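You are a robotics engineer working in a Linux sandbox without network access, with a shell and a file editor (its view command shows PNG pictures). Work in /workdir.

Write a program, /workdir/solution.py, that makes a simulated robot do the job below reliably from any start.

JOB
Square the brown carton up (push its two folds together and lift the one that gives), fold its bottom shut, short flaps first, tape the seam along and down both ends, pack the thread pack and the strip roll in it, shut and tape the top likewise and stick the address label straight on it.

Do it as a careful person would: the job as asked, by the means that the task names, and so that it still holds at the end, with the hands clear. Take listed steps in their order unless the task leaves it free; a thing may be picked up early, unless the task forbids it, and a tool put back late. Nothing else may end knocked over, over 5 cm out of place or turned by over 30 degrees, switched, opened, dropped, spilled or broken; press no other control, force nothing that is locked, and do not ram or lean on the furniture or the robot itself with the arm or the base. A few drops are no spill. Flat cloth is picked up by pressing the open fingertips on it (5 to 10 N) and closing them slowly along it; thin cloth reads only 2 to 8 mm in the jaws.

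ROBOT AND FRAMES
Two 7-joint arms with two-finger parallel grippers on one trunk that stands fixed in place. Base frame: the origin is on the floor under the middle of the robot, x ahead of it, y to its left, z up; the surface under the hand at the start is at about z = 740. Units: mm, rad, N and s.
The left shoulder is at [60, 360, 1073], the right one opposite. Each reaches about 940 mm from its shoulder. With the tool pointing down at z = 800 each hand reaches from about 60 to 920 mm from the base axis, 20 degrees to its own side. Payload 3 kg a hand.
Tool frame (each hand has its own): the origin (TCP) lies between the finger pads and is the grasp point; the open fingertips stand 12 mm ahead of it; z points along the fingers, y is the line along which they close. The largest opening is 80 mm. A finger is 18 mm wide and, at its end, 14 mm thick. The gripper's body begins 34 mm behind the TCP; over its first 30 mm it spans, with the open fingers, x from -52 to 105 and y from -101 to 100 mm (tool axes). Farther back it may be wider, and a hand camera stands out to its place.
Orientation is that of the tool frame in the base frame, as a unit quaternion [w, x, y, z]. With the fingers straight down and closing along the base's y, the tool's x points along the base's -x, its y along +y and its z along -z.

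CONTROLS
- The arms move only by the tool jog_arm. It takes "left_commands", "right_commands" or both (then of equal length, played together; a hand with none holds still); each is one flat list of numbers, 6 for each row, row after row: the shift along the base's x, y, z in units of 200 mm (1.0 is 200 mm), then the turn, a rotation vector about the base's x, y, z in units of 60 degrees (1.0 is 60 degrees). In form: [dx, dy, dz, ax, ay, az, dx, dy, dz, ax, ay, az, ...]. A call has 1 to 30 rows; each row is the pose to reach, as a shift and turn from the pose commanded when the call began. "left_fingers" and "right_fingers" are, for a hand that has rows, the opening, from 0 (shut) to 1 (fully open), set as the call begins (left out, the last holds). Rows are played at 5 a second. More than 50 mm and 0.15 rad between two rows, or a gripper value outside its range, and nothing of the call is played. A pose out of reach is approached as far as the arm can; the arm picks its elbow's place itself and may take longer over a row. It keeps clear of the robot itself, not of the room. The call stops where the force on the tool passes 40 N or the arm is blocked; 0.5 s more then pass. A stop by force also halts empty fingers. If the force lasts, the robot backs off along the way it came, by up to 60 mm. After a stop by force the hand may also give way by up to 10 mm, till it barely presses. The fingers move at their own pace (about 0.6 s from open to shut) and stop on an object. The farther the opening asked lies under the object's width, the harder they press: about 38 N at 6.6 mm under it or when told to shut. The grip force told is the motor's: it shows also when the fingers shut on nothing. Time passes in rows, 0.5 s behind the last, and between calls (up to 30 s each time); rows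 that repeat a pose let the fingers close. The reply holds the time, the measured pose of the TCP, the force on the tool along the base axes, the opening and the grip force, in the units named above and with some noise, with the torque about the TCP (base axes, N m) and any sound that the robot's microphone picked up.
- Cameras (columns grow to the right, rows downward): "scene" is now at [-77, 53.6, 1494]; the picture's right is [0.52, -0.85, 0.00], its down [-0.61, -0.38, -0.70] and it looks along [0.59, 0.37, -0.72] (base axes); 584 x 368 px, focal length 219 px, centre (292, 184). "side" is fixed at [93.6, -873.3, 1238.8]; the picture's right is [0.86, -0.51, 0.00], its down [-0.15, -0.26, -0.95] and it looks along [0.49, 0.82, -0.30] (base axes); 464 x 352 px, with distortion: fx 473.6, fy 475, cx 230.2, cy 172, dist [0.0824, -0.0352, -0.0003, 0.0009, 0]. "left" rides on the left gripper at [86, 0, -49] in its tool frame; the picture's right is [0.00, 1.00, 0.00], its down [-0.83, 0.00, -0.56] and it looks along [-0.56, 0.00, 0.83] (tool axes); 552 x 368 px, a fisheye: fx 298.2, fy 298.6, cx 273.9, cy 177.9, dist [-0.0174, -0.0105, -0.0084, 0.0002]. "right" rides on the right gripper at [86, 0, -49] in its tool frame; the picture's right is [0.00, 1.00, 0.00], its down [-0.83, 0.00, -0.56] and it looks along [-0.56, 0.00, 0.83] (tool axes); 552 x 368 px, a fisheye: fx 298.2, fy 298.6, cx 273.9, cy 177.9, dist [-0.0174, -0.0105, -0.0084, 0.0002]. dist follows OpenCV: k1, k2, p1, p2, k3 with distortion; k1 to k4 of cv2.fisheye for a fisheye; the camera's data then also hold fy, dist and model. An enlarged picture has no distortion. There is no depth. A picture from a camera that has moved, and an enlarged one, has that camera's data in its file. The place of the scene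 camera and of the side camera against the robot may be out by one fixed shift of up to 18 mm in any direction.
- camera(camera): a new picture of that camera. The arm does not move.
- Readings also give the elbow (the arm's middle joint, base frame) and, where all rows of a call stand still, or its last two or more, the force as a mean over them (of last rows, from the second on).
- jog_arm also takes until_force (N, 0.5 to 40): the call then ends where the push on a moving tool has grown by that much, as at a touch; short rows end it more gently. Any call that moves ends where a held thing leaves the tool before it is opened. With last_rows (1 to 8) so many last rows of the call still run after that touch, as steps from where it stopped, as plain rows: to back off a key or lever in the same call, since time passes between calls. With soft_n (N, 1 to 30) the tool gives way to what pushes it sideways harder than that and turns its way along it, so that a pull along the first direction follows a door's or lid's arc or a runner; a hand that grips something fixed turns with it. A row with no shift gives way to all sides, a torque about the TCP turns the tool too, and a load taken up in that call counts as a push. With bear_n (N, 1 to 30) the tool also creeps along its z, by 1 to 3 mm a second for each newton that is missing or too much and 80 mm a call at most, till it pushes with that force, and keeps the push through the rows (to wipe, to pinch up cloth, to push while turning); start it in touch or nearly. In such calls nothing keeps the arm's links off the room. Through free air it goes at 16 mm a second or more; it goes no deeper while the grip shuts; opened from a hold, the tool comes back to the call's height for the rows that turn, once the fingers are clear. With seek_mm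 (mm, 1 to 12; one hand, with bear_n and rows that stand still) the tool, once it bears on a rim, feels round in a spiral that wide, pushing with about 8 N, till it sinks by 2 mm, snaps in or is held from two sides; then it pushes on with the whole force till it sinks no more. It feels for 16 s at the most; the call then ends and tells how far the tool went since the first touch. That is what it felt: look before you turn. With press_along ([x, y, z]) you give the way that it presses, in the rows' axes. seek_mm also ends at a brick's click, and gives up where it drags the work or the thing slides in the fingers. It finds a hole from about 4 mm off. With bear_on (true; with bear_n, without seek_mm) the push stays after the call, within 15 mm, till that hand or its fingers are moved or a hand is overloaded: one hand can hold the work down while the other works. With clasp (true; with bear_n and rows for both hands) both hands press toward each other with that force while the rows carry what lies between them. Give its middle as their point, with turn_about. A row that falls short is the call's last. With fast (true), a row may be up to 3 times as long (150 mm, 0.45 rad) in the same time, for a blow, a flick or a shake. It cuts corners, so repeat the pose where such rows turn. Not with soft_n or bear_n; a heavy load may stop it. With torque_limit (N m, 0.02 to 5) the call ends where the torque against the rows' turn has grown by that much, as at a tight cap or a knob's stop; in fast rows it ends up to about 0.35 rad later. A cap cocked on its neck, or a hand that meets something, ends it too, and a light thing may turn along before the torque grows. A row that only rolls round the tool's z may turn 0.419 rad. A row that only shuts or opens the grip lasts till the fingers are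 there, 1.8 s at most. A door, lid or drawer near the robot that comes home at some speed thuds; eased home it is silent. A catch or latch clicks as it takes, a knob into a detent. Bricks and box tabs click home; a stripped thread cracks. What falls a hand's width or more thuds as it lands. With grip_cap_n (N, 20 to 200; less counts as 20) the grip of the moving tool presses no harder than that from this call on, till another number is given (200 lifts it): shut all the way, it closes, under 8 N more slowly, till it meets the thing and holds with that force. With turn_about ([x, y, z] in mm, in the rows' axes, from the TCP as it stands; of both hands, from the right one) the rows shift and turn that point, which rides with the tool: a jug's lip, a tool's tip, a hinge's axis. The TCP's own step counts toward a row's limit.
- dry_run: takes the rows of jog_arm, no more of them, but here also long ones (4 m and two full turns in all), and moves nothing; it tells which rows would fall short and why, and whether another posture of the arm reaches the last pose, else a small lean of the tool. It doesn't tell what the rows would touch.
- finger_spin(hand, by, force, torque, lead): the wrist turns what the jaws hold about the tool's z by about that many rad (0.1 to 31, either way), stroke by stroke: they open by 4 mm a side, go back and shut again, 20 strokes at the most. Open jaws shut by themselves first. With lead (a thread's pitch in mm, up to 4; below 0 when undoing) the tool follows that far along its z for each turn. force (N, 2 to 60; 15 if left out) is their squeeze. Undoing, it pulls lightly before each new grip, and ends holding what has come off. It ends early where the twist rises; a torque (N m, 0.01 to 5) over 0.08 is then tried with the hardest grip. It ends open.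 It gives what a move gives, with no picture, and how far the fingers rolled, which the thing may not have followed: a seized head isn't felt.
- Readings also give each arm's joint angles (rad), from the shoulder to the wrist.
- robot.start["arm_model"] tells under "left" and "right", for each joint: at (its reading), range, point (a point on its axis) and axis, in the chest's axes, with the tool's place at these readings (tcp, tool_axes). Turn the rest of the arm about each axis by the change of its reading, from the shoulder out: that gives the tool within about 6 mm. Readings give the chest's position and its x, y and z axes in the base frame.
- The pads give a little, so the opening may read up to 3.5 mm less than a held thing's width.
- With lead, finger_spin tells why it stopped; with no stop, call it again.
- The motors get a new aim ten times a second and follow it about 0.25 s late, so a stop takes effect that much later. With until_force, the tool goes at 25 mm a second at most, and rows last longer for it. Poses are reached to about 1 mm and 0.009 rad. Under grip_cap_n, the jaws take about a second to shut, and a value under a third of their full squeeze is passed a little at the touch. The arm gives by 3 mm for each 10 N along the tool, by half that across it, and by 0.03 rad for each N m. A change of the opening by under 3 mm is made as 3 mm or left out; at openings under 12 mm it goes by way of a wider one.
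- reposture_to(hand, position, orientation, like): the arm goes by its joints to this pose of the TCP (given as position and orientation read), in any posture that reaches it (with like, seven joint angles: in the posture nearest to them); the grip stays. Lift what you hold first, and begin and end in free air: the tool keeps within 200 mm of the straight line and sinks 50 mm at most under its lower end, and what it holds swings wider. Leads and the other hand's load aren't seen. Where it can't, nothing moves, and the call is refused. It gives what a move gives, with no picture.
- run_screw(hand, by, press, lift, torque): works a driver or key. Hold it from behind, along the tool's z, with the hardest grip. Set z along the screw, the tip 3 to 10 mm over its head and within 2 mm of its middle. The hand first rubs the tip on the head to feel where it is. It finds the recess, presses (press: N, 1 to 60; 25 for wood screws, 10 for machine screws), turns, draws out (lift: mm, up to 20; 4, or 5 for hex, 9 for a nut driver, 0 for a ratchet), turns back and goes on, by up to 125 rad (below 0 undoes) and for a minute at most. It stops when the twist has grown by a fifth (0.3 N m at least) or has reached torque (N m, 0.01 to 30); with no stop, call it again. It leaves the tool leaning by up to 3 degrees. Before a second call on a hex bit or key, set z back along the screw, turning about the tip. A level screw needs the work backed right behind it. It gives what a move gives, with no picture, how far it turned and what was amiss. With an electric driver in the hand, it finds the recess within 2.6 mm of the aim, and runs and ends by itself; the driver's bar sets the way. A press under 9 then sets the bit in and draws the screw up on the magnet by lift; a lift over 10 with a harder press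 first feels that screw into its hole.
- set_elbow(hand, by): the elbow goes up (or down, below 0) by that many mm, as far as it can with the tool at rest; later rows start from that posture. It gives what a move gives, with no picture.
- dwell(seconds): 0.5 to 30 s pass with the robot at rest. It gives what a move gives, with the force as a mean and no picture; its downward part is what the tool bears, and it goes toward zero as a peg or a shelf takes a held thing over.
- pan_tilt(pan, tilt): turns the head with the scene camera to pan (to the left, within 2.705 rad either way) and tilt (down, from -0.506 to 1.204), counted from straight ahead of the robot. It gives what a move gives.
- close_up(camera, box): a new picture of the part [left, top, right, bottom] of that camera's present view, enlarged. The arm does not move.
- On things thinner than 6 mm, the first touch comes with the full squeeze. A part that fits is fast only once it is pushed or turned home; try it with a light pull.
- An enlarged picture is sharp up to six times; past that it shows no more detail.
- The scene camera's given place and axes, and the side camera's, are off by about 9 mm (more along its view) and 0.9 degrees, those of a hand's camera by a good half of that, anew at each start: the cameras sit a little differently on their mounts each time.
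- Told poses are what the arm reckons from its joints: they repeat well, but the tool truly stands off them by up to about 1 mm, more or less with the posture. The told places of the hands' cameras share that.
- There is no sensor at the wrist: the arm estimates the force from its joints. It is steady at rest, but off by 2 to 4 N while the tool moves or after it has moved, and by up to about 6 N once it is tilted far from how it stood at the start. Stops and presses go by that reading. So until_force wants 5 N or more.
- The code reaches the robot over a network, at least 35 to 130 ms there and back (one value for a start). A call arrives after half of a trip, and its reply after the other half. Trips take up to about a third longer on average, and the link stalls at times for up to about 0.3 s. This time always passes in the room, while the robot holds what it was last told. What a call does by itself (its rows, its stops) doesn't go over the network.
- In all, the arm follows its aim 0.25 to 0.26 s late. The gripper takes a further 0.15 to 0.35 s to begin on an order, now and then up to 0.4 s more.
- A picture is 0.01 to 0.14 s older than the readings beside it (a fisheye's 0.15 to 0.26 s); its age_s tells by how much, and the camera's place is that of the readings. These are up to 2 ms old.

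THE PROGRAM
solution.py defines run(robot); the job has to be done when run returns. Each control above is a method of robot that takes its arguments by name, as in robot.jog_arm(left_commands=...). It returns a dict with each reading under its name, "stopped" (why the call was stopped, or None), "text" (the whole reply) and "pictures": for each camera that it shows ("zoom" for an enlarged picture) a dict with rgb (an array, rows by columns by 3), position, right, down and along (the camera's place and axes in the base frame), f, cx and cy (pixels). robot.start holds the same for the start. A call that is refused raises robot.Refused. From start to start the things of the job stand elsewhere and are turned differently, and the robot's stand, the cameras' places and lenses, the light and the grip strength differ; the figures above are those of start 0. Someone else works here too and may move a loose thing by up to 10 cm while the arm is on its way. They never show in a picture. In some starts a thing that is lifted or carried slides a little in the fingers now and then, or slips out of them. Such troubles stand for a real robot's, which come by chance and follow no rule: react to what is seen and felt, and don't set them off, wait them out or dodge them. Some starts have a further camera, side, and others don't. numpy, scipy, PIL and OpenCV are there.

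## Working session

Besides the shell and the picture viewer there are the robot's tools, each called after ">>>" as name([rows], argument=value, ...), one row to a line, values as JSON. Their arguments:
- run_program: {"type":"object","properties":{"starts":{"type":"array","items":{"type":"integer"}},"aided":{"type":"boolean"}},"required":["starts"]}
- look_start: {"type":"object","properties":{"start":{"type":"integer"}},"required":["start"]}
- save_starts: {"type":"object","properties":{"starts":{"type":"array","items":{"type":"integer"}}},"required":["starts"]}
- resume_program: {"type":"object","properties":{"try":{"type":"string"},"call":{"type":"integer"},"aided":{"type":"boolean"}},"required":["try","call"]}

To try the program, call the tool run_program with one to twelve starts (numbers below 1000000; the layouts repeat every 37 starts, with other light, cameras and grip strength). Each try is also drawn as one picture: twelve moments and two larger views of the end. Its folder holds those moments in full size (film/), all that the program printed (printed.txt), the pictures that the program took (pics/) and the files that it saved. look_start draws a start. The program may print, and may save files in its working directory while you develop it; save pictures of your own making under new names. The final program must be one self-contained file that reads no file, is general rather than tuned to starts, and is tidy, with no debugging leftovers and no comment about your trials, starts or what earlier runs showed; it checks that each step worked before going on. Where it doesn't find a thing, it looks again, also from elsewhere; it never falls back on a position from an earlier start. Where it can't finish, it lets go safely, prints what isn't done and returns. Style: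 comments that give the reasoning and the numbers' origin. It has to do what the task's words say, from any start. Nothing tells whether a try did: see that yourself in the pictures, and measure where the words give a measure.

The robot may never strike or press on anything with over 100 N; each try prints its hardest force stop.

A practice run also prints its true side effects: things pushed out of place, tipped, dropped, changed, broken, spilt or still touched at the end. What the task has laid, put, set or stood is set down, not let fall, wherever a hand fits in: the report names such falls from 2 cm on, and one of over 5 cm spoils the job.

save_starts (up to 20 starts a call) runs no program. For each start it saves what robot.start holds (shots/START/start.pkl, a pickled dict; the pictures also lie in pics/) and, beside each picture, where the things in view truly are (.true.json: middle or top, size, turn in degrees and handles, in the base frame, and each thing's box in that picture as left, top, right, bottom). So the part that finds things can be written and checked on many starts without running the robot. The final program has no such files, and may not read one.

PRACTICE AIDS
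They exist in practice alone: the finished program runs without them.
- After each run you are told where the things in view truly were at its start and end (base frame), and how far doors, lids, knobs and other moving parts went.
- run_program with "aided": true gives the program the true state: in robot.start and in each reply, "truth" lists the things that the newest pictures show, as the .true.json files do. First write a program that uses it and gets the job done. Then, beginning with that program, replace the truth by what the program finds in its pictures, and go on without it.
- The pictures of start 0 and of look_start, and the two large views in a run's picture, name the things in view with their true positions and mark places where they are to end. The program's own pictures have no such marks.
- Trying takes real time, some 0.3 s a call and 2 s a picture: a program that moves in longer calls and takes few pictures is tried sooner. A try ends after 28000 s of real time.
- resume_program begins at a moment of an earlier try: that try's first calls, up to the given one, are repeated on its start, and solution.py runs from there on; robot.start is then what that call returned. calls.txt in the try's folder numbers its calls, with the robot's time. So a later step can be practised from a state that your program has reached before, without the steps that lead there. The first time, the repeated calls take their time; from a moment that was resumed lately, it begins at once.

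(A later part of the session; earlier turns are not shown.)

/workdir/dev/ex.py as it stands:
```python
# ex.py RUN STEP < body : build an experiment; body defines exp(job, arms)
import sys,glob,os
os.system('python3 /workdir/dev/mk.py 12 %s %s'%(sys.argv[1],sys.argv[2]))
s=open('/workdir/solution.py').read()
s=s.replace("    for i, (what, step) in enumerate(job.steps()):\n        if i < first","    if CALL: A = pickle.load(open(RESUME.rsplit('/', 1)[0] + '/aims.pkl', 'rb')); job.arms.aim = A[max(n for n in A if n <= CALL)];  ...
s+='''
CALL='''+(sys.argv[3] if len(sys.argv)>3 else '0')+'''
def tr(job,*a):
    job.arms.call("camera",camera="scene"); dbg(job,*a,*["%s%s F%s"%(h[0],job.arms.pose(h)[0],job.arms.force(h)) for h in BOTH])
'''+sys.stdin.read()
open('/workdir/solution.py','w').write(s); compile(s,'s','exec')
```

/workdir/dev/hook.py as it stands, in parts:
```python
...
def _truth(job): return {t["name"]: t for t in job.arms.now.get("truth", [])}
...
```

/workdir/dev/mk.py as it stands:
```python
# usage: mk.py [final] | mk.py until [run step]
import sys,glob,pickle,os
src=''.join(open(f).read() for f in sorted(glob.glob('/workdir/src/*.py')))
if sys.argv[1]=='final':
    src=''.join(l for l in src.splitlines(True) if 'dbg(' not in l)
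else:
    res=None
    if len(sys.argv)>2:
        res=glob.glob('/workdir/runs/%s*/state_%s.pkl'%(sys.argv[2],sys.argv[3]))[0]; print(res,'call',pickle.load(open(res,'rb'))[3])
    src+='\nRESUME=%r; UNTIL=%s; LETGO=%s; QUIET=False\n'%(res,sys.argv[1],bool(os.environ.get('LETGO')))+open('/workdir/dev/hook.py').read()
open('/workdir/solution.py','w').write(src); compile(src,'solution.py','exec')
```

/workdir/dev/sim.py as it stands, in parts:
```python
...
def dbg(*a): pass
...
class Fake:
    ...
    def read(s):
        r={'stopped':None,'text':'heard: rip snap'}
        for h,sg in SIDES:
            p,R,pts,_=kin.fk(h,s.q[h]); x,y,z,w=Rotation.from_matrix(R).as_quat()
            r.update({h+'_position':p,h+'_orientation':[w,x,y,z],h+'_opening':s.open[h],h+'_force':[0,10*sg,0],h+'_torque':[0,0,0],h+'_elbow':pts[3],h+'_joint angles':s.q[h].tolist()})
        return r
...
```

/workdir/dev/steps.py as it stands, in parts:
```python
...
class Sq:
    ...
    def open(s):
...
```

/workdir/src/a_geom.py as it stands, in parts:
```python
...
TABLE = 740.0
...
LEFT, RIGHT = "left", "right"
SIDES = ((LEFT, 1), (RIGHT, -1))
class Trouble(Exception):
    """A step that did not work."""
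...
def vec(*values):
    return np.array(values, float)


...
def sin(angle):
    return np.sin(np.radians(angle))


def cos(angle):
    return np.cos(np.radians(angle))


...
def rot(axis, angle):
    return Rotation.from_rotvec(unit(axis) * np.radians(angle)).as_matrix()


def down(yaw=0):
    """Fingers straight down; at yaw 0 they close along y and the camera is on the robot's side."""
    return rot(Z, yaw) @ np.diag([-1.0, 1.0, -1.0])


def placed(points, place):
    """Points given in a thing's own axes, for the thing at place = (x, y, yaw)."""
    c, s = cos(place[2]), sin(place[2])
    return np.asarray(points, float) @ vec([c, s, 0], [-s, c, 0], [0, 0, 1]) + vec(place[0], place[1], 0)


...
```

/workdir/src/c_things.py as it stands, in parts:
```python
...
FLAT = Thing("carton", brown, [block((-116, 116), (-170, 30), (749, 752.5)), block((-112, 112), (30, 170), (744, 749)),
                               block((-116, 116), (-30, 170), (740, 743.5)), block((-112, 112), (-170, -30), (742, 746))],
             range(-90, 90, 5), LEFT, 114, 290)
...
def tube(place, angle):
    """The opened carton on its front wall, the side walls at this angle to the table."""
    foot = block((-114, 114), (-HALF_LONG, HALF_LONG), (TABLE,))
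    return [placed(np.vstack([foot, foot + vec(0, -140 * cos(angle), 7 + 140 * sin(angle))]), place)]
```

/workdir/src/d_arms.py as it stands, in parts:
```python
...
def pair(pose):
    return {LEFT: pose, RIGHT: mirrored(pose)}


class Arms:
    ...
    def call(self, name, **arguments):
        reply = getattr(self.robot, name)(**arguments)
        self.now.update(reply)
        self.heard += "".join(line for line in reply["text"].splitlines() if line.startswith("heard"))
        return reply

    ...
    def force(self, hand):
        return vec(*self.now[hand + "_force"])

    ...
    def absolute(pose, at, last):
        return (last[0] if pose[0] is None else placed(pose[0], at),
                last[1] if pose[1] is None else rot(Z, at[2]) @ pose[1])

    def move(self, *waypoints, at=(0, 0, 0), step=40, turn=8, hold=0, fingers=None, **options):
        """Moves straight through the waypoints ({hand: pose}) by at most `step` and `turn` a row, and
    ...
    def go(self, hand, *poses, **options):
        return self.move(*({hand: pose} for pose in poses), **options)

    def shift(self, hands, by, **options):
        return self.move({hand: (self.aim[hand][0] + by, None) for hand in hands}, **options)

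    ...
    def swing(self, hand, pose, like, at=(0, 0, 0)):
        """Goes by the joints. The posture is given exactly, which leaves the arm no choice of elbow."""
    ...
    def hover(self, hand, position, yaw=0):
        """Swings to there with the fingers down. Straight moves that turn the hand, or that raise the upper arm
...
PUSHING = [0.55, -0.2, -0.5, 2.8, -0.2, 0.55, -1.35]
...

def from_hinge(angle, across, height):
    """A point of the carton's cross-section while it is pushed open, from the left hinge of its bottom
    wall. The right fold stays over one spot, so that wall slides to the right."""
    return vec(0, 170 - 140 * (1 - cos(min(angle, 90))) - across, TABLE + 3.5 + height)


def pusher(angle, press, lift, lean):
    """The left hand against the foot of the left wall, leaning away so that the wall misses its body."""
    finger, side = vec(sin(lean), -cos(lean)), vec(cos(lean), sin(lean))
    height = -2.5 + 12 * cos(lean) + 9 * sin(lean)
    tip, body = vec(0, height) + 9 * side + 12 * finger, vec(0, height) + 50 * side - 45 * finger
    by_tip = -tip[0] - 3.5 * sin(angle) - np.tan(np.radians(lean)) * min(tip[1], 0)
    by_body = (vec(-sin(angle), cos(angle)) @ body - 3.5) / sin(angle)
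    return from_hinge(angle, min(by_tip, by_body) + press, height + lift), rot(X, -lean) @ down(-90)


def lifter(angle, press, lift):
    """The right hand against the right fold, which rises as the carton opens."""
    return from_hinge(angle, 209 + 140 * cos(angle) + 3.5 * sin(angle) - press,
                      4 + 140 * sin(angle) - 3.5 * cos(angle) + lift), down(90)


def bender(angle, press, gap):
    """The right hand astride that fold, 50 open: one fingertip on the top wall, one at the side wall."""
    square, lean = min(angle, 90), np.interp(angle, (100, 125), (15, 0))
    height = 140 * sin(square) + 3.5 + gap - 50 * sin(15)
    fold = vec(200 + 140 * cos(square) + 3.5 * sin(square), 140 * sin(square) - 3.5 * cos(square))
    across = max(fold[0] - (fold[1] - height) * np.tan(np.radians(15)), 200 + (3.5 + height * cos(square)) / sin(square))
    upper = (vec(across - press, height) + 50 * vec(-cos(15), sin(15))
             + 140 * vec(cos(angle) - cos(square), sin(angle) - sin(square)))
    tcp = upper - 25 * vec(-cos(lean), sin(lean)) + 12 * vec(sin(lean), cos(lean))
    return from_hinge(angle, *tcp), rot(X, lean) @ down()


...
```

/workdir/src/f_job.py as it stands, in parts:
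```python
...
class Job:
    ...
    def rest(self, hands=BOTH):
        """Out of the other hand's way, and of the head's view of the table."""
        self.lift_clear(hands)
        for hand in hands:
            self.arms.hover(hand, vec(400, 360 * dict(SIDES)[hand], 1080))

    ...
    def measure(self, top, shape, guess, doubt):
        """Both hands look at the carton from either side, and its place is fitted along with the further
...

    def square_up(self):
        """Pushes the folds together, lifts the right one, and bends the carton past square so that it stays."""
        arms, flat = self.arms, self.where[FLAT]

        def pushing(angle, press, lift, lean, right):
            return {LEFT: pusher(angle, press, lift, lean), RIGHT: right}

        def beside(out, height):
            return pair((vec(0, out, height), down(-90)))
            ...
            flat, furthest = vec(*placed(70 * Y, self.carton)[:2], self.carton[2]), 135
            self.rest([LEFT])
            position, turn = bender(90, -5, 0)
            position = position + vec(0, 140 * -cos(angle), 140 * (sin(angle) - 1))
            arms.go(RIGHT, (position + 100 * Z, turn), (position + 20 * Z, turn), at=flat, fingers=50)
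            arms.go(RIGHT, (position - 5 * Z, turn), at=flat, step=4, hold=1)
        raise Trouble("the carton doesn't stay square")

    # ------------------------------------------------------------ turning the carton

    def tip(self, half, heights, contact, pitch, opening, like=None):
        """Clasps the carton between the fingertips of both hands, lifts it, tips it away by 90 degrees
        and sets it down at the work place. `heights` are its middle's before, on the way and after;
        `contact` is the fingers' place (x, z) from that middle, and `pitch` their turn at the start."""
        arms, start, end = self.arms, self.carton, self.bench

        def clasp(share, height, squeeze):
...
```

View /workdir/start0/pics/000_scene.png

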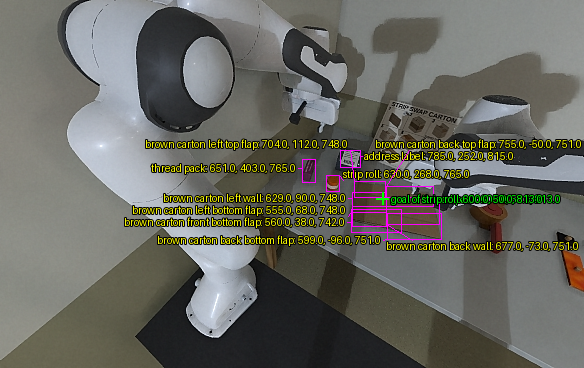

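```bash
cd /workdir; python3 - <<'E'
import re
p='src/d_arms.py'; s=open(p).read()
a=s.index('def lifter('); b=s.index('def bender(')
s=s[:a]+'''def lifter(angle, press, lift=0):
    """The right hand with the edge of its fingertips in the groove of the right fold, which rises as the
    carton opens. Flat, it must push on the upper layer alone: a push on the lower one holds the carton shut."""
    lean = np.interp(angle, (10, 50), (25, 0))
    edge = vec(200, lift + np.interp(angle, (10, 30), (1.3, 0))) + (140 - press) * vec(cos(angle), sin(angle))
    tcp = edge + 12 * vec(sin(lean), cos(lean)) + 9 * vec(cos(lean), -sin(lean))
    return from_hinge(angle, *tcp), rot(X, lean) @ down(90)


'''+s[b:]
open(p,'w').write(s)
E
python3 dev/ex.py 062 1 <<'E'
def ang(job):
    job.arms.call("camera",camera="scene"); T=_truth(job); c=T.get("brown carton",{})
    a=[T[k]["now"] for k in("brown carton right wall","brown carton left wall") if k in T]
    return "%s t%s L%s R%s"%(a[:1],c.get("tilt"),job.arms.force(LEFT),job.arms.force(RIGHT))
def exp(job,arms):
    flat=job.where[FLAT]
    arms.aim={h:arms.absolute(p,flat,None) for h,p in pair((vec(0,200,760),down(-90))).items()}
    def P(a,press,lift=0):
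        return {LEFT:pusher(a,press,np.interp(a,(8,16),(0,4))+lift,np.interp(a,(15,45),(0,25))),RIGHT:lifter(a,press,lift)}
    arms.move(P(2,-20,6),at=flat,step=8)
    arms.move(P(2,-20),P(2,10.5),at=flat,step=4,hold=2); print(2,ang(job))
    def pr(a): return np.interp(a,(8,14,22,45,90),(10.5,7,4,3,3))
    for seq in ((3.5,5,6.5,8),(10,12,14),(16,19,22),(26,30,34),(38,42,46),(50,54,58,62),(66,70,74,78),(82,86,90)):
        arms.move(*(P(a,pr(a)) for a in seq),at=flat,hold=1); print(seq[-1],ang(job))
    for seq in ((85,80,75,70),(65,60,55,50),(45,40,35),(30,25)):
        arms.move(*(P(a,1.5) for a in seq),at=flat,hold=1); print(seq[-1],ang(job))
    arms.move(P(25,-25),at=flat,step=5); print(ang(job))
    arms.call("dwell",seconds=10); tr(job,"end")
E
```

```text
/workdir/runs/062_start15/state_1.pkl call 151
```

>>> resume_program(try="062_start15", call=155, aided=true)

```text
start 15: the program crashed; ended at 239 s after 22 calls; force stops 1, the hardest at 55 N; side effects: none; picture: runs/066_start15/film.png
truly, at the start (base frame, mm): brown carton middle [565.0, 38.0, 742.0], turned -90.0 degrees; thread pack middle [479.0, 334.0, 765.0], turned -77.0 degrees; brown carton inside top [525.0, 38.0, 813.0], turned -90.0 degrees; strip roll middle [562.0, 255.0, 765.0], turned -103.0 degrees; address label middle [686.0, 255.0, 815.0], turned -78.0 degrees; brown carton back bottom flap middle [483.0, -102.0, 751.0], turned to 0.0 degrees (shut 90.0, open 0.0); brown carton back wall middle [565.0, -102.0, 751.0], turned to 178.0 degrees (shut 90.0, open 0.0); brown carton right bottom flap middle [487.0, -132.0, 744.0], turned to -0.0 degrees (shut 90.0, open 0.0); brown carton right wall middle [565.0, -132.0, 744.0], turned to 2.0 degrees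 (shut 90.0, open 0.0); brown carton back top flap middle [646.0, -102.0, 751.0], turned to 0.0 degrees (shut 90.0, open 0.0); brown carton right top flap middle [642.0, -132.0, 744.0], turned to -0.0 degrees (shut 90.0, open 0.0); brown carton front bottom flap middle [483.0, 38.0, 742.0], turned to 0.0 degrees (shut 90.0, open 0.0); carton leaflet middle [782.0, -50.0, 873.0], turned -92.0 degrees; brown carton left bottom flap middle [487.0, 68.0, 748.0], turned to 0.0 degrees (shut 90.0, open 0.0); brown carton left wall middle [565.0, 68.0, 748.0], turned to 2.0 degrees (shut 90.0, open 0.0); brown carton front top flap middle [646.0, 38.0, 742.0], turned to 0.0 degrees (shut 90.0, open 0.0)
truly, at the end (base frame, mm): brown carton middle [456.0, 94.0, 742.0], turned -88.0 degrees; thread pack middle [564.0, 396.0, 765.0], turned -1.0 degrees; brown carton inside top [417.0, 93.0, 813.0], turned -88.0 degrees; strip roll middle [693.0, 393.0, 765.0], turned -88.0 degrees; address label middle [686.0, 255.0, 815.0], turned -78.0 degrees; brown carton left wall middle [454.0, 145.0, 793.0], turned to 43.6 degrees (shut 90.0, open 0.0); brown carton back wall middle [460.0, -7.0, 842.0], turned to 136.4 degrees (shut 90.0, open 0.0); brown carton right wall middle [462.0, -58.0, 791.0], turned to 43.6 degrees (shut 90.0, open 0.0); brown carton left bottom flap middle [377.0, 142.0, 793.0], turned to 0.0 degrees (shut 90.0, open 0.0); brown carton left top flap middle [532.0, 148.0, 793.0], turned to 0.0 degrees (shut 90.0, open 0.0); brown carton back bottom flap middle [379.0, -10.0, 842.0], turned to 0.1 degrees (shut 90.0, open 0.0); brown carton back top flap middle [541.0, -4.0, 842.0], turned to 0.0 degrees (shut 90.0, open 0.0); brown carton right bottom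 flap middle [385.0, -61.0, 790.0], turned to -0.0 degrees (shut 90.0, open 0.0); brown carton right top flap middle [539.0, -55.0, 790.0], turned to -0.0 degrees (shut 90.0, open 0.0); brown carton front bottom flap middle [375.0, 91.0, 742.0], turned to 0.1 degrees (shut 90.0, open 0.0); brown carton front top flap middle [537.0, 97.0, 742.0], turned to 0.2 degrees (shut 90.0, open 0.0)
truly, parts that move: brown carton back bottom flap turns from 90 (shut) to 0 (open) degrees: 0 at the start, 0 to 0.1 on the way, 0.1 at the end; brown carton back wall turns from 90 (shut) to 0 (open) degrees: 178 at the start, 89.4 to 178 on the way, 136.4 at the end; brown carton right bottom flap turns from 90 (shut) to 0 (open) degrees: -0 at the start, -0 to -0 on the way, -0 at the end; brown carton right wall turns from 90 (shut) to 0 (open) degrees: 2 at the start, 2 to 90.6 on the way, 43.6 at the end; brown carton back top flap turns from 90 (shut) to 0 (open) degrees: 0 at the start, 0 to 0 on the way, 0 at the end; brown carton right top flap turns from 90 (shut) to 0 (open) degrees: -0 at the start, -0 to -0 on the way, -0 at the end; brown carton front bottom flap turns from 90 (shut) to 0 (open) degrees: 0 at the start, 0 to 0.1 on the way, 0.1 at the end; brown carton left bottom flap turns from 90 (shut) to 0 (open) degrees: 0 at the start, 0 to 0 on the way, 0 at the end
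2 [2.1] t0 L[-1.1 25.7  4. ] R[  1.8 -27.2   0.1]
8 [7.7] t0 L[-1.3 27.   3.7] R[  1.  -24.4   1.8]
14 [13.9] t0 L[-1.  17.  -0.9] R[  1.4 -15.9   1.4]
22 [22.8] t1 L[ 0.6  8.6 -0.2] R[ 0.5 -7.7  2.1]
34 [35.4] t2 L[-0.1  6.7 -0.8] R[ 0.2 -7.1  1.5]
46 [48.1] t3 L[ 1.2  4.9 -1.7] R[-0.3 -4.9  3.2]
62 [63.7] t3 L[ 1.8  5.2 -1.1] R[-0.7 -4.5  3.8]
78 [79.6] t3 L[-0.2  8.  -0.7] R[ 0.3 -7.3  5.8]
90 [90.6] t3 L[ 1.5  9.6 -0.1] R[ 0.6 -7.6  8.6]
70 [89.0] t0 L[ 1.2 -0.4  0.4] R[-2.5 -3.2 23.9]
  #173 jog_arm stopped in row 3 (right hand): the force on the tool passed its limit at 55 N (the readings are from after the stop); the commanded pose is now the measured one
Traceback (most recent call last):
  File "solution.py", line 1352, in run
    return exp(job, job.arms)
  File "solution.py", line 1389, in exp
    arms.move(*(P(a,1.5) for a in seq),at=flat,hold=1); print(seq[-1],ang(job))
    ~~~~~~~~~^^^^^^^^^^^^^^^^^^^^^^^^^^^^^^^^^^^^^^^^^
  File "solution.py", line 1303, in new
    try: return old(self, *a, **k)
                ~~~^^^^^^^^^^^^^^^
  File "solution.py", line 365, in move
    raise Trouble(reply["stopped"])
<run_path>.Trouble: stopped in row 3 (right hand): the force on the tool passed its limit at 55 N (the readings are from after the stop); the commanded pose is now the measured one
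```

```bash
cd /workdir; python3 - <<'E'
p='src/d_arms.py'; s=open(p).read()
a=s.index('def from_hinge('); b=s.index('def pusher(')
s=s[:a]+'''def from_hinge(across, height):
    """A point of the carton's cross-section while it is pushed open, from the left hinge of its bottom wall."""
    return vec(0, 100 - across, TABLE + 3.5 + height)


'''+s[b:]
s=s.replace('from_hinge(angle, ','from_hinge(')
open(p,'w').write(s)
p='src/f_job.py'; s=open(p).read()
a=s.index('    def square_up('); b=s.index('    # ------------------------------------------------------------ turning the carton')
s=s[:a]+'''    def measure_walls(self, angle):
        return self.measure(887, lambda place, n: tube(place, n[0]), [angle], [15])[0]

    def push_open(self):
        """Pushes the folds together and lifts the right one till the walls stand upright. Let go, they sink
        back more than half way."""
        arms, flat = self.arms, self.where[FLAT]
        self.carton = vec(*placed(70 * Y, flat)[:2], flat[2])

        def between(angle, press, lift=0, lean=None):
            lean = np.interp(angle, (15, 45), (0, 25)) if lean is None else lean
            return {LEFT: pusher(angle, press, lift + np.interp(angle, (8, 16), (0, 3)), lean), RIGHT: lifter(angle, press, lift)}

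        arms.swing(LEFT, between(2, -20, 150)[LEFT], PUSHING, at=self.carton)
        arms.hover(RIGHT, placed(vec(0, -200, 1000), flat), 90)
        arms.move(between(2, -20, 50), at=self.carton, fingers=50)
        arms.move(between(2, -20, 8), at=self.carton, step=15)
        # The arms give by 10.5 each at the 25 N that it takes; the higher the fold, the less is needed.
        arms.move(between(2, -20), between(2, 10.5), at=self.carton, step=4, hold=2)
        dbg(self, "squeeze", arms.force(LEFT), arms.force(RIGHT))
        arms.move(*(between(a, np.interp(a, (8, 14, 22, 45, 90), (10.5, 7, 4, 3, 2)))
                    for a in (3.5, 5, 6.5, 8, 10, 12, 14, 16, 19, *range(22, 91, 4))), at=self.carton, hold=1)
        dbg(self, "up", arms.force(LEFT), arms.force(RIGHT))
        arms.move(*(between(a, np.interp(a, (30, 50), (-4, 0)), lean=25) for a in range(85, 29, -5)), at=self.carton)
        arms.move({hand: (arms.aim[hand][0] + vec(0, 25 * side, 5), None) for hand, side in SIDES}, step=8)

    def square_up(self):
        """Opens the carton, then bends it past square so that it stays."""
        arms = self.arms
        self.push_open()
        angle = self.measure_walls(35)
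        start = self.carton

        def slid(poses, a):
            """The right fold stays over one spot, so the bottom wall slides to the right."""
            by = 140 * (cos(min(a, 90)) - cos(angle)) * Y
            return {hand: (position + by, turn) for hand, (position, turn) in poses.items()}

        def press(a):
            return np.interp(a, (22, 45, 90, 100), (3, 2, 1.5, 0))

        def astride(a):
            return bender(a, press(a), np.interp(a, (angle, angle + 7, 75, 90, 105, 125), (0, 2, 1, -6, -5, -1)))

        arms.swing(LEFT, pusher(angle, -25, 150, 25), PUSHING, at=start)
        arms.hover(RIGHT, placed(bender(angle, -32, 160)[0], start), start[2])
        arms.move({LEFT: pusher(angle, -25, 40, 25), RIGHT: bender(angle, -32, 55)}, at=start, fingers=50)
        arms.move({LEFT: pusher(angle, -10, 1.5, 25), RIGHT: bender(angle, -32, 0)}, at=start, step=10)
        arms.move({LEFT: pusher(angle, 2.5, 1.5, 25), RIGHT: bender(angle, 2.5, 0)}, at=start, step=6)
        dbg(self, "astride", arms.force(LEFT), arms.force(RIGHT))
        arms.move(*(slid({LEFT: pusher(a, press(a), 1.5, 25), RIGHT: astride(a)}, a) for a in (*np.arange(angle + 5, 87, 5), 89, 93)),
                  at=start, step=14, hold=1)
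        dbg(self, "square", arms.force(LEFT), arms.force(RIGHT))
        arms.shift([LEFT], 12 * Y, step=3)
        arms.shift([LEFT], vec(0, 18, 5))
        arms.shift([LEFT], vec(0, 30, 200))
        self.carton = vec(*placed(-140 * cos(angle) * Y, start)[:2], start[2])
        furthest = 130      # held there for 30 s, the creases come back to square
        for _ in range(3):
            arms.go(RIGHT, *(astride(a) for a in np.arange(95, furthest + 1, 5)), at=self.carton, step=13, hold=1)
            arms.call("dwell", seconds=30)
            dbg(self, "bent", arms.force(RIGHT))
            arms.go(RIGHT, *(bender(a, press(a), np.interp(a, (95, 125), (2, -1))) for a in np.arange(furthest - 5, 94, -5)),
                    at=self.carton, step=13, hold=1)
            arms.shift([RIGHT], vec(0, -30, 50), step=15)
            left = self.measure_walls(90)
            if left > 85:
                return
            # Not yet square: the right hand alone presses on the top wall and draws it over again.
            furthest = 135
            self.rest([LEFT])
            position, turn = bender(90, -5, 0)
            position = position + vec(0, 140 * -cos(left), 140 * (sin(left) - 1))
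            arms.go(RIGHT, (position + 100 * Z, turn), (position + 20 * Z, turn), at=self.carton, fingers=50)
            arms.go(RIGHT, (position - 5 * Z, turn), at=self.carton, step=4, hold=1)
        raise Trouble("the carton doesn't stay square")

'''+s[b:]
open(p,'w').write(s)
E
OMP_NUM_THREADS=1 python3 dev/sim.py 2 0 15 27 2>&1 | tail; python3 dev/mk.py 12 062 1
```

```text
1 square_up wall -35.69 elbow #105 starts [27, 15, 0] 3 [ 0.88 -0.36 -0.76  2.72  0.31  0.65 -1.67]
measure_walls/measure wall -53.02 elbow #109 starts [27, 15, 0] 3 [ 0.79 -0.48 -0.66  2.67  0.2   0.79 -1.53]
measure_walls/measure~ wall -41.61 elbow #110 starts [27, 15, 0] 3 [ 0.69 -0.48 -0.54  2.64  0.19  0.84 -1.51]
0 clear/set_down lgap 5.00 address label #55 starts [27, 15] 2 [ 0.5   0.77 -0.16  1.72  0.18  0.67  0.25]
1 square_up~ wall 2.16 elbow #97 starts [27, 15] 2 [ 0.63 -0.27 -0.6   2.66  0.42  0.76 -1.88]
0 lay_out/find~ wall 6.74 elbow #3 starts [27] 1 [ 0.5  -0.3  -0.1   2.36  0.01  1.08  0.39]
0 lay_out/clear~ wall 4.29 elbow #27 starts [27] 1 [ 0.49 -0.32  0.02  2.18  0.09  1.28  0.47]
/workdir/runs/062_start15/state_1.pkl call 151
```

```bash
cd /workdir; cat dev/sim.py dev/opt.py dev/t6.py
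```

```text
# kinematic dry run of src/*.py: sim.py [-v] starts...
import sys,glob,json,collections; sys.path.insert(0,'/workdir/dev')
import kin
from layouts import things2 as things
def dbg(*a): pass
exec(''.join(open(f).read() for f in sorted(glob.glob('/workdir/src/*.py'))))
_gp=gun_pose
def gun_pose(r,l,length=ROLLER[0],force=None): return _gp(r,l,length)
np.set_printoptions(precision=2,suppress=True,linewidth=200)
def near(h,pose,q0):
    q0=np.array(q0,float); q=q0.copy()
    for k in range(50):
        p,R,J,_=kin.jac(h,q); e=np.r_[(pose[0]-p)/1000,Rotation.from_matrix(pose[1]@R.T).as_rotvec()]
        Ji=J.T@np.linalg.inv(J@J.T+1e-4*np.eye(6)); dq=Ji@e; dq*=min(1,.4/max(np.abs(dq).max(),1e-9)); q=np.clip(q+dq,kin.LO[h],kin.HI[h])
        if np.abs(e).max()<1e-4: break
    return q
HAND=np.vstack([block((-31,31),(-80,-40,0,40,80),(-34,-100)),block((-16,16),(-101,101),(-34,-100)),block((60,105),(-20,20),(-34,-75)),drum(0,0,45,(-130,-200))[::3]])
def inside(P,c,yaw,lo,hi):
    q=(P-vec(c[0],c[1],0))@rot(Z,yaw); return np.linalg.norm(np.maximum(0,np.maximum(lo-q,q-hi)),axis=1).min()
class Fake:
    class Refused(Exception): pass
    def __init__(s,n):
        import pickle
        st=pickle.load(open(f'/workdir/shots/{n}/start.pkl','rb')); s.T=things(n); s.q={h:np.array(st[h+'_joint angles']) for h in BOTH}
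        s.aim={h:kin.fk(h,s.q[h])[:2] for h in BOTH}; s.open={h:80 for h in BOTH}; s.rec=[]; s.job=None; s.start=s.read(); s.start['arm_model']=st['arm_model']; s.start['chest position']=[0,0,1073.1]; s.n=0
        s.wall=max(526,max(s.T[k]['centre'][1] for k in('thread pack','strip roll'))+135)
    def read(s):
        r={'stopped':None,'text':'heard: rip snap'}
        for h,sg in SIDES:
            p,R,pts,_=kin.fk(h,s.q[h]); x,y,z,w=Rotation.from_matrix(R).as_quat()
            r.update({h+'_position':p,h+'_orientation':[w,x,y,z],h+'_opening':s.open[h],h+'_force':[0,10*sg,0],h+'_torque':[0,0,0],h+'_elbow':pts[3],h+'_joint angles':s.q[h].tolist()})
        return r
    def note(s,hands):
        f=sys._getframe(); st=[]
        while f:
            if isinstance(f.f_locals.get('self'),Job) and f.f_code.co_name[0]!='<': st.append((f.f_code.co_name,f.f_lineno))
            f=f.f_back
        d={'tag':'/'.join(n for n,_ in st[::-1][-2:]),'n':s.n}; K={h:kin.fk(h,s.q[h]) for h in BOTH}; C={}
        for h in BOTH:
            p,R,pts,_=K[h]; o=s.open[h]/2
            C[h]=np.vstack([HAND,block((-9,9),(-o-14,-o,o,o+14),(12,-15))])@R.T+p
        for h in hands:
            p,R,pts,_=K[h]; q=s.q[h]; m=np.minimum(q-kin.LO[h],kin.HI[h]-q)
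            d[h[0]+'marg']=(m.min(),m.argmin()+1); d[h[0]+'err']=(-max(np.linalg.norm(p-s.aim[h][0]),100*np.linalg.norm(Rotation.from_matrix(R@s.aim[h][1].T).as_rotvec())),0)
            if h==LEFT: d['wall']=min((s.wall-115-pts[2:4,1].max(),'elbow'),(s.wall-70-pts[4:,1].max(),'wrist'),(s.wall-C[h][:,1].max(),'hand'))
            gaps=[(999,'')]; W=s.job.where; name=st[0][0]
            for t,lo,hi in((PACK,(-53,-19,740),(53,19,790)),(ROLL,(-25,-25,740),(25,25,790)),(LABEL,(-34,-60,740),(86,60,815)),(LABEL,(-57,-38,810),(57,38,815)),(GUN,(-116,-11,740),(15,11,781)),(GUN,(25,-25,740),(125,80,798)),(GUN,(60,-52,740),(192,0,798))):
                if t in W and not any(v is t for v in s.job.held.values()) and getattr(s,'target',None) is not t and not (t is LABEL and 'label' in d['tag']):
                    gaps.append((inside(C[h],W[t],W[t][2],vec(*lo),vec(*hi)),t.name))
            t=s.T.get('carton leaflet')
            if t:
                a,b=t['size'][:2]; P=np.vstack([C[h],pts[4:]+vec(50,0,-30)]); q=(P-vec(*t['centre'][:2],0))@rot(Z,t['yaw']+90); hgt=t['size'][2]
                gaps.append((np.max([-(q[:,0]+b/2-(q[:,2]-740)*.52)*.89,np.abs(q[:,1])-a/2,q[:,2]-740-hgt,q[:,0]-b/2],axis=0).min(),'leaflet'))
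            d[h[0]+'gap']=min(gaps)
        A=[np.vstack([C[h]]) for h in BOTH]; d['hands']=(np.linalg.norm(A[0][:,None]-A[1][None],axis=2).min(),'')
        d['q']={h:s.q[h].copy() for h in hands}; d['aim']={h:s.aim[h] for h in hands}; d['e']=K[LEFT][2][3]; s.rec.append(d)
    def jog_arm(s,**k):
        s.n+=1; hands=[h for h in BOTH if h+'_commands' in k]; a0=dict(s.aim); rows={h:np.reshape(k[h+'_commands'],(-1,6)) for h in hands}
        for h in hands:
            if h+'_fingers' in k:
                s.open[h]=k[h+'_fingers']*80
                if s.open[h]==0: s.open[h]=WIDTH[s.target] if getattr(s,'target',None) and s.target.hand==h else 3 if 'fold_bottom_sides' in s.rec[-1]['tag'] else .6
        for i in range(len(rows[hands[0]])):
            for h in hands:
                r=rows[h][i]; s.aim[h]=(a0[h][0]+r[:3]*200,Rotation.from_rotvec(r[3:]*np.pi/3).as_matrix()@a0[h][1]); s.q[h]=kin.ik(h,s.q[h],*s.aim[h],it=10)
            if i%2==0 or i==len(rows[hands[0]])-1: s.note(hands)
        return s.read()
    def reposture_to(s,hand,position,orientation,like):
        s.n+=1; w,x,y,z=orientation; a=(vec(*position),Rotation.from_quat([x,y,z,w]).as_matrix()); q0=s.q[hand]; q1=near(hand,a,like)
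        for k in np.linspace(0,1,9)[1:]:
            s.q[hand]=q0+(q1-q0)*k; s.aim[hand]=kin.fk(hand,s.q[hand])[:2] if k<1 else a; s.note([hand]); s.rec[-1]['tag']+='~'
        return s.read()
    def dwell(s,**k): return s.read()
    pan_tilt=dwell
def simulate(n,steps=range(13),edge=0):
    global fit
    F=Fake(n); job=Job(F); F.job=job; T=F.T
    fit=lambda v,c,shape,guess,*a,**k:(np.array(guess,float),1.)
    job.view=lambda name:None
    def survey(things,again=False):
        job.rest()
        for t in things:
            u=T[{'carton':'brown carton','tape gun':'red tape gun'}.get(t.name,t.name)]; c=vec(*u['centre'][:2]); y=u['yaw']; a=vec(cos(y),sin(y))
            job.where[t]=vec(*c+70*a,wrap(y+135)-45) if t is FLAT else vec(*vec(*u['handles'][0][:2])+56*a,y) if t is GUN else vec(*c,wrap(y+90)) if t is LABEL else vec(*c,wrap(y,180))
    job.survey=survey; job.spot=lambda thing,**k:job.where[thing].copy()
    def overview():
        job.lift_clear([LEFT]); job.arms.hover(LEFT,vec(380,250,1230)); t=T['carton leaflet']; a,b=t['size'][:2]
        bad=footprint(FLAT.solids,[job.where[FLAT]])|footprint([block((-a/2,a/2),(-b/2,b/2),(0,))],[(*t['centre'][:2],t['yaw'])])|(CELLS[...,0]<330)|(CELLS[...,1]>F.wall)
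        return ~bad,edge,F.wall
    job.overview=overview; take=job.take
    def take2(thing): F.target=thing; return take(thing)
    job.take=take2; rest=job.rest
    def rest2(*a): rest(*a); F.target=F.target if job.held else None
    job.rest=rest2; drag=job.drag
    def drag2(r): F.target=None; drag(r)
    job.drag=drag2; F.target=None
    for k in('check_gun','check_label','label_on','carton_between'):
        if hasattr(job,k): setattr(job,k,lambda *a,**k:True)
    for i,(what,step) in enumerate(job.steps()):
        if i>max(steps): break
        m=len(F.rec)
        try: step()
        except Trouble as e: print(n,'TROUBLE',what,e); break
        finally:
            for d in F.rec[m:]: d['tag']=d['tag'] if 'measure' in d['tag'] else '%d %s'%(i,d['tag'])
    return F
LIM={'wall':8,'lmarg':.06,'rmarg':.06,'lerr':-1.5,'rerr':-1.5,'lgap':6,'rgap':8,'hands':6}
def report(n,F,lim=LIM):
    W=collections.OrderedDict()
    for d in F.rec:
        if d['n']<3: continue
        for k,v in lim.items():
            if k in d and d[k][0]<v and d[k][0]<W.get((d['tag'],k),(1e9,))[0]: W[d['tag'],k]=(*d[k],d['n'],d['q'])
    return [(n,t,k,v) for (t,k),v in W.items()]
def one(a):
    n,last=a; F=simulate(n,range(last+1)); return report(n,F)
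if __name__=='__main__':
    import multiprocessing as mp
    last=int(sys.argv[1]); S=[int(a) for a in sys.argv[2:]] or range(37); G=collections.OrderedDict()
    for R in mp.Pool().map(one,[(n,last) for n in S]):
        for n,t,k,v in R: G.setdefault((t,k),[]).append((v[0],n,v))
    for (t,k),L in G.items():
        L.sort(key=lambda x:x[0]); v=L[0][2]; h='right' if k[0]=='r' else 'left'
        print(t,k,'%.2f'%v[0],v[1],'#%d'%v[2],'starts',[x[1] for x in L][:5],len(L),v[3].get(h,''))
# opt.py start hand first_call last_call : best start posture for the jogs in that range
import sys; sys.path.insert(0,'/workdir/dev')
from sim import *
def best(F,h,a,b,top=4):
    P=[d['aim'][h] for d in F.rec if h in d['aim'] and (a<d['n']<=b)]; P=[[d['aim'][h] for d in F.rec if d['n']==a and h in d['aim']][-1]]+P
    P=kin.dense(P); res=[]
    for q in kin.solve_all(h,*P[0],n=80):
        qs,err=kin.follow(h,q,P); pts=np.array([kin.fk(h,x)[2] for x in qs])
        if err<2: res.append((min(min(kin.margin(h,x) for x in qs)*200,400-pts[:,2:4,1].max() if h==LEFT else 99),min(kin.margin(h,x) for x in qs),pts[:,2:4,1].max(),pts[:,2:4,1].min(),pts[:,4:,1].max(),np.abs(np.diff(qs,axis=0)).max(),qs[0],qs[-1]))
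    for r in sorted(res,key=lambda r:-r[0])[:top]: print('marg %.2f ey %.0f..%.0f wy %.0f jump %.2f'%r[1:6],*r[6:])
if __name__=='__main__':
    F=simulate(int(sys.argv[1]),range(int(sys.argv[2])+1))
    if len(sys.argv)==3:
        last=None
        for d in F.rec:
            if d['tag'].startswith(sys.argv[2]+' ') and (d['tag'],list(d['q']))!=last: print(d['n'],d['tag'],list(d['q'])); last=(d['tag'],list(d['q']))
    else: best(F,sys.argv[3],int(sys.argv[4]),int(sys.argv[5]))
import sys; sys.path.insert(0,'/workdir/dev')
from sim import *
F=simulate(int(sys.argv[1]),range(int(sys.argv[2])+1)); h=sys.argv[3]
for d in F.rec:
    if int(sys.argv[4])<=d['n']<=int(sys.argv[5]) and h in d['q']: print(d['n'],d['tag'][:22],d['aim'][h][0].round(),d['q'][h],d['e'].round())
```

```bash
cd /workdir; export OMP_NUM_THREADS=1; python3 dev/t6.py 15 1 left 80 112 | awk 'NR%2==0' | cut -c1-150
```

```text
85 1 square_up/push_open~ [ 423.  345. 1038.] [ 0.15 -0.54 -0.12  2.69 -0.03  0.99 -0.33] [ -30.  383. 1386.]
85 1 square_up/push_open~ [439. 329. 993.] [ 0.3  -0.41 -0.24  2.7  -0.07  0.84 -0.66] [  15.  394. 1395.]
85 1 square_up/push_open~ [448. 315. 947.] [ 0.45 -0.28 -0.36  2.72 -0.1   0.69 -1.  ] [  60.  392. 1398.]
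85 1 square_up/push_open~ [450. 304. 903.] [ 0.6  -0.15 -0.48  2.74 -0.14  0.54 -1.33] [ 101.  378. 1397.]
87 1 square_up/push_open [450. 304. 843.] [ 0.65  0.06 -0.49  2.74  0.09  0.34 -1.49] [ 157.  335. 1384.]
88 1 square_up/push_open [450. 304. 789.] [ 0.55  0.27 -0.31  2.7   0.42  0.2  -1.73] [ 209.  298. 1357.]
89 1 square_up/push_open [450. 304. 757.] [ 0.44  0.38 -0.17  2.66  0.54  0.12 -1.84] [ 241.  291. 1336.]
89 1 square_up/push_open [450. 293. 753.] [ 0.45  0.4  -0.16  2.65  0.55  0.12 -1.82] [ 243.  286. 1333.]
89 1 square_up/push_open [450. 277. 753.] [ 0.49  0.4  -0.17  2.64  0.55  0.12 -1.78] [ 241.  278. 1333.]
89 1 square_up/push_open [450. 274. 753.] [ 0.51  0.4  -0.17  2.64  0.55  0.12 -1.77] [ 240.  276. 1332.]
90 1 square_up/push_open [450. 274. 753.] [ 0.5   0.4  -0.17  2.64  0.55  0.12 -1.77] [ 240.  276. 1332.]
90 1 square_up/push_open [450. 278. 755.] [ 0.5   0.39 -0.17  2.65  0.55  0.13 -1.77] [ 239.  278. 1334.]
90 1 square_up/push_open [450. 284. 757.] [ 0.1   0.38  0.16  2.63  0.78  0.14 -2.09] [ 249.  327. 1337.]
90 1 square_up/push_open [450. 287. 759.] [-0.26  0.4   0.41  2.59  1.06  0.27 -2.49] [ 255.  377. 1335.]
90 1 square_up/push_open [450. 288. 759.] [-0.3   0.4   0.43  2.58  1.1   0.3  -2.54] [ 255.  384. 1334.]
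90 1 square_up/push_open [450. 289. 759.] [-0.3   0.4   0.43  2.58  1.09  0.31 -2.54] [ 255.  384. 1334.]
90 1 square_up/push_open [450. 303. 759.] [-0.31  0.4   0.41  2.59  1.07  0.32 -2.56] [ 253.  389. 1335.]
91 1 square_up/push_open [450. 298. 759.] [-0.31  0.4   0.41  2.59  1.08  0.32 -2.55] [ 253.  387. 1335.]
91 1 square_up/push_open [450. 291. 759.] [-0.3   0.4   0.42  2.58  1.09  0.31 -2.55] [ 254.  385. 1334.]
91 1 square_up/push_open [450. 292. 759.] [-0.3   0.4   0.42  2.58  1.09  0.31 -2.55] [ 254.  385. 1334.]
91 1 square_up/push_open [450. 294. 759.] [-0.3   0.4   0.42  2.59  1.09  0.31 -2.55] [ 254.  386. 1335.]
92 1 square_up/push_open [450. 313. 762.] [-0.32  0.38  0.39  2.59  1.05  0.34 -2.55] [ 248.  390. 1338.]
93 measure_walls/measure [450. 319. 800.] [-0.32  0.24  0.36  2.64  0.96  0.44 -2.45] [ 211.  379. 1362.]
93 measure_walls/measure [450. 319. 945.] [-0.33 -0.23  0.31  2.69  0.72  0.83 -2.13] [  71.  337. 1399.]
94 measure_walls/measure~ [ 450.  317. 1028.] [-0.31 -0.41  0.26  2.6   0.57  1.06 -1.97] [  16.  324. 1395.]
94 measure_walls/measure~ [ 449.  317. 1052.] [-0.22 -0.44  0.2   2.56  0.42  1.1  -1.84] [   3.  330. 1393.]
94 measure_walls/measure~ [ 449.  319. 1076.] [-0.13 -0.47  0.15  2.52  0.26  1.14 -1.71] [  -9.  338. 1392.]
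94 measure_walls/measure~ [ 449.  325. 1103.] [-0.04 -0.5   0.1   2.48  0.11  1.18 -1.59] [ -20.  348. 1390.]
96 measure_walls/measure [ 450.  289. 1117.] [ 0.03 -0.5   0.13  2.45  0.07  1.19 -1.45] [ -21.  352. 1389.]
97 1 square_up~ [ 462.  283. 1070.] [ 0.23 -0.42 -0.11  2.52  0.18  1.05 -1.59] [   8.  382. 1395.]
97 1 square_up~ [ 467.  283. 1016.] [ 0.43 -0.34 -0.36  2.59  0.3   0.9  -1.74] [  41.  400. 1397.]
97 1 square_up~ [463. 293. 960.] [ 0.63 -0.27 -0.6   2.66  0.42  0.76 -1.88] [  74.  408. 1396.]
97 1 square_up~ [450. 315. 906.] [ 0.83 -0.19 -0.85  2.73  0.53  0.61 -2.03] [ 102.  405. 1394.]
99 1 square_up [450. 315. 840.] [ 0.95  0.15 -0.9   2.66  1.06  0.65 -2.45] [ 170.  317. 1378.]
100 1 square_up [450. 314. 791.] [ 0.88  0.37 -0.78  2.59  1.32  0.72 -2.65] [ 213.  267. 1346.]
100 1 square_up [450. 307. 774.] [ 0.86  0.44 -0.74  2.57  1.4   0.73 -2.7 ] [ 225.  253. 1334.]
100 1 square_up [450. 300. 757.] [ 0.85  0.5  -0.7   2.54  1.48  0.74 -2.74] [ 236.  241. 1321.]
101 1 square_up [450. 294. 757.] [ 0.85  0.49 -0.69  2.54  1.48  0.73 -2.73] [ 235.  239. 1321.]
101 1 square_up [450. 288. 757.] [ 0.86  0.49 -0.68  2.54  1.49  0.73 -2.72] [ 233.  237. 1321.]
102 1 square_up [450. 264. 757.] [ 0.9   0.49 -0.65  2.53  1.52  0.7  -2.69] [ 227.  230. 1322.]
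102 1 square_up [450. 223. 757.] [ 0.95  0.48 -0.61  2.51  1.56  0.66 -2.63] [ 218.  218. 1321.]
102 1 square_up [450. 190. 757.] [ 0.99  0.49 -0.57  2.49  1.59  0.63 -2.57] [ 212.  208. 1319.]
103 1 square_up [450. 196. 757.] [ 0.99  0.49 -0.58  2.49  1.58  0.64 -2.58] [ 213.  210. 1320.]
103 1 square_up [450. 205. 757.] [ 0.98  0.49 -0.59  2.5   1.58  0.65 -2.6 ] [ 215.  213. 1320.]
105 1 square_up [450. 228. 796.] [ 0.99  0.34 -0.67  2.57  1.41  0.63 -2.52] [ 194.  248. 1349.]
105 1 square_up [450. 248. 929.] [ 0.98 -0.26 -0.83  2.73  0.46  0.56 -1.79] [  95.  417. 1393.]
109 measure_walls/measure [450. 253. 990.] [ 0.82 -0.43 -0.7   2.7   0.24  0.72 -1.59] [  49.  451. 1387.]
110 measure_walls/measure~ [ 454.  252. 1037.] [ 0.69 -0.48 -0.54  2.64  0.19  0.84 -1.51] [  22.  445. 1386.]
110 measure_walls/measure~ [ 458.  247. 1072.] [ 0.49 -0.48 -0.29  2.57  0.18  0.94 -1.46] [   5.  415. 1390.]
110 measure_walls/measure~ [ 456.  237. 1098.] [ 0.29 -0.47 -0.04  2.5   0.17  1.04 -1.42] [  -6.  383. 1392.]
110 measure_walls/measure~ [ 453.  222. 1113.] [ 0.09 -0.46  0.2   2.43  0.16  1.14 -1.37] [ -10.  349. 1392.]
112 measure_walls/measure [ 450.  174. 1117.] [ 0.01 -0.42  0.39  2.35  0.17  1.19 -1.27] [   1.  329. 1393.]
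```

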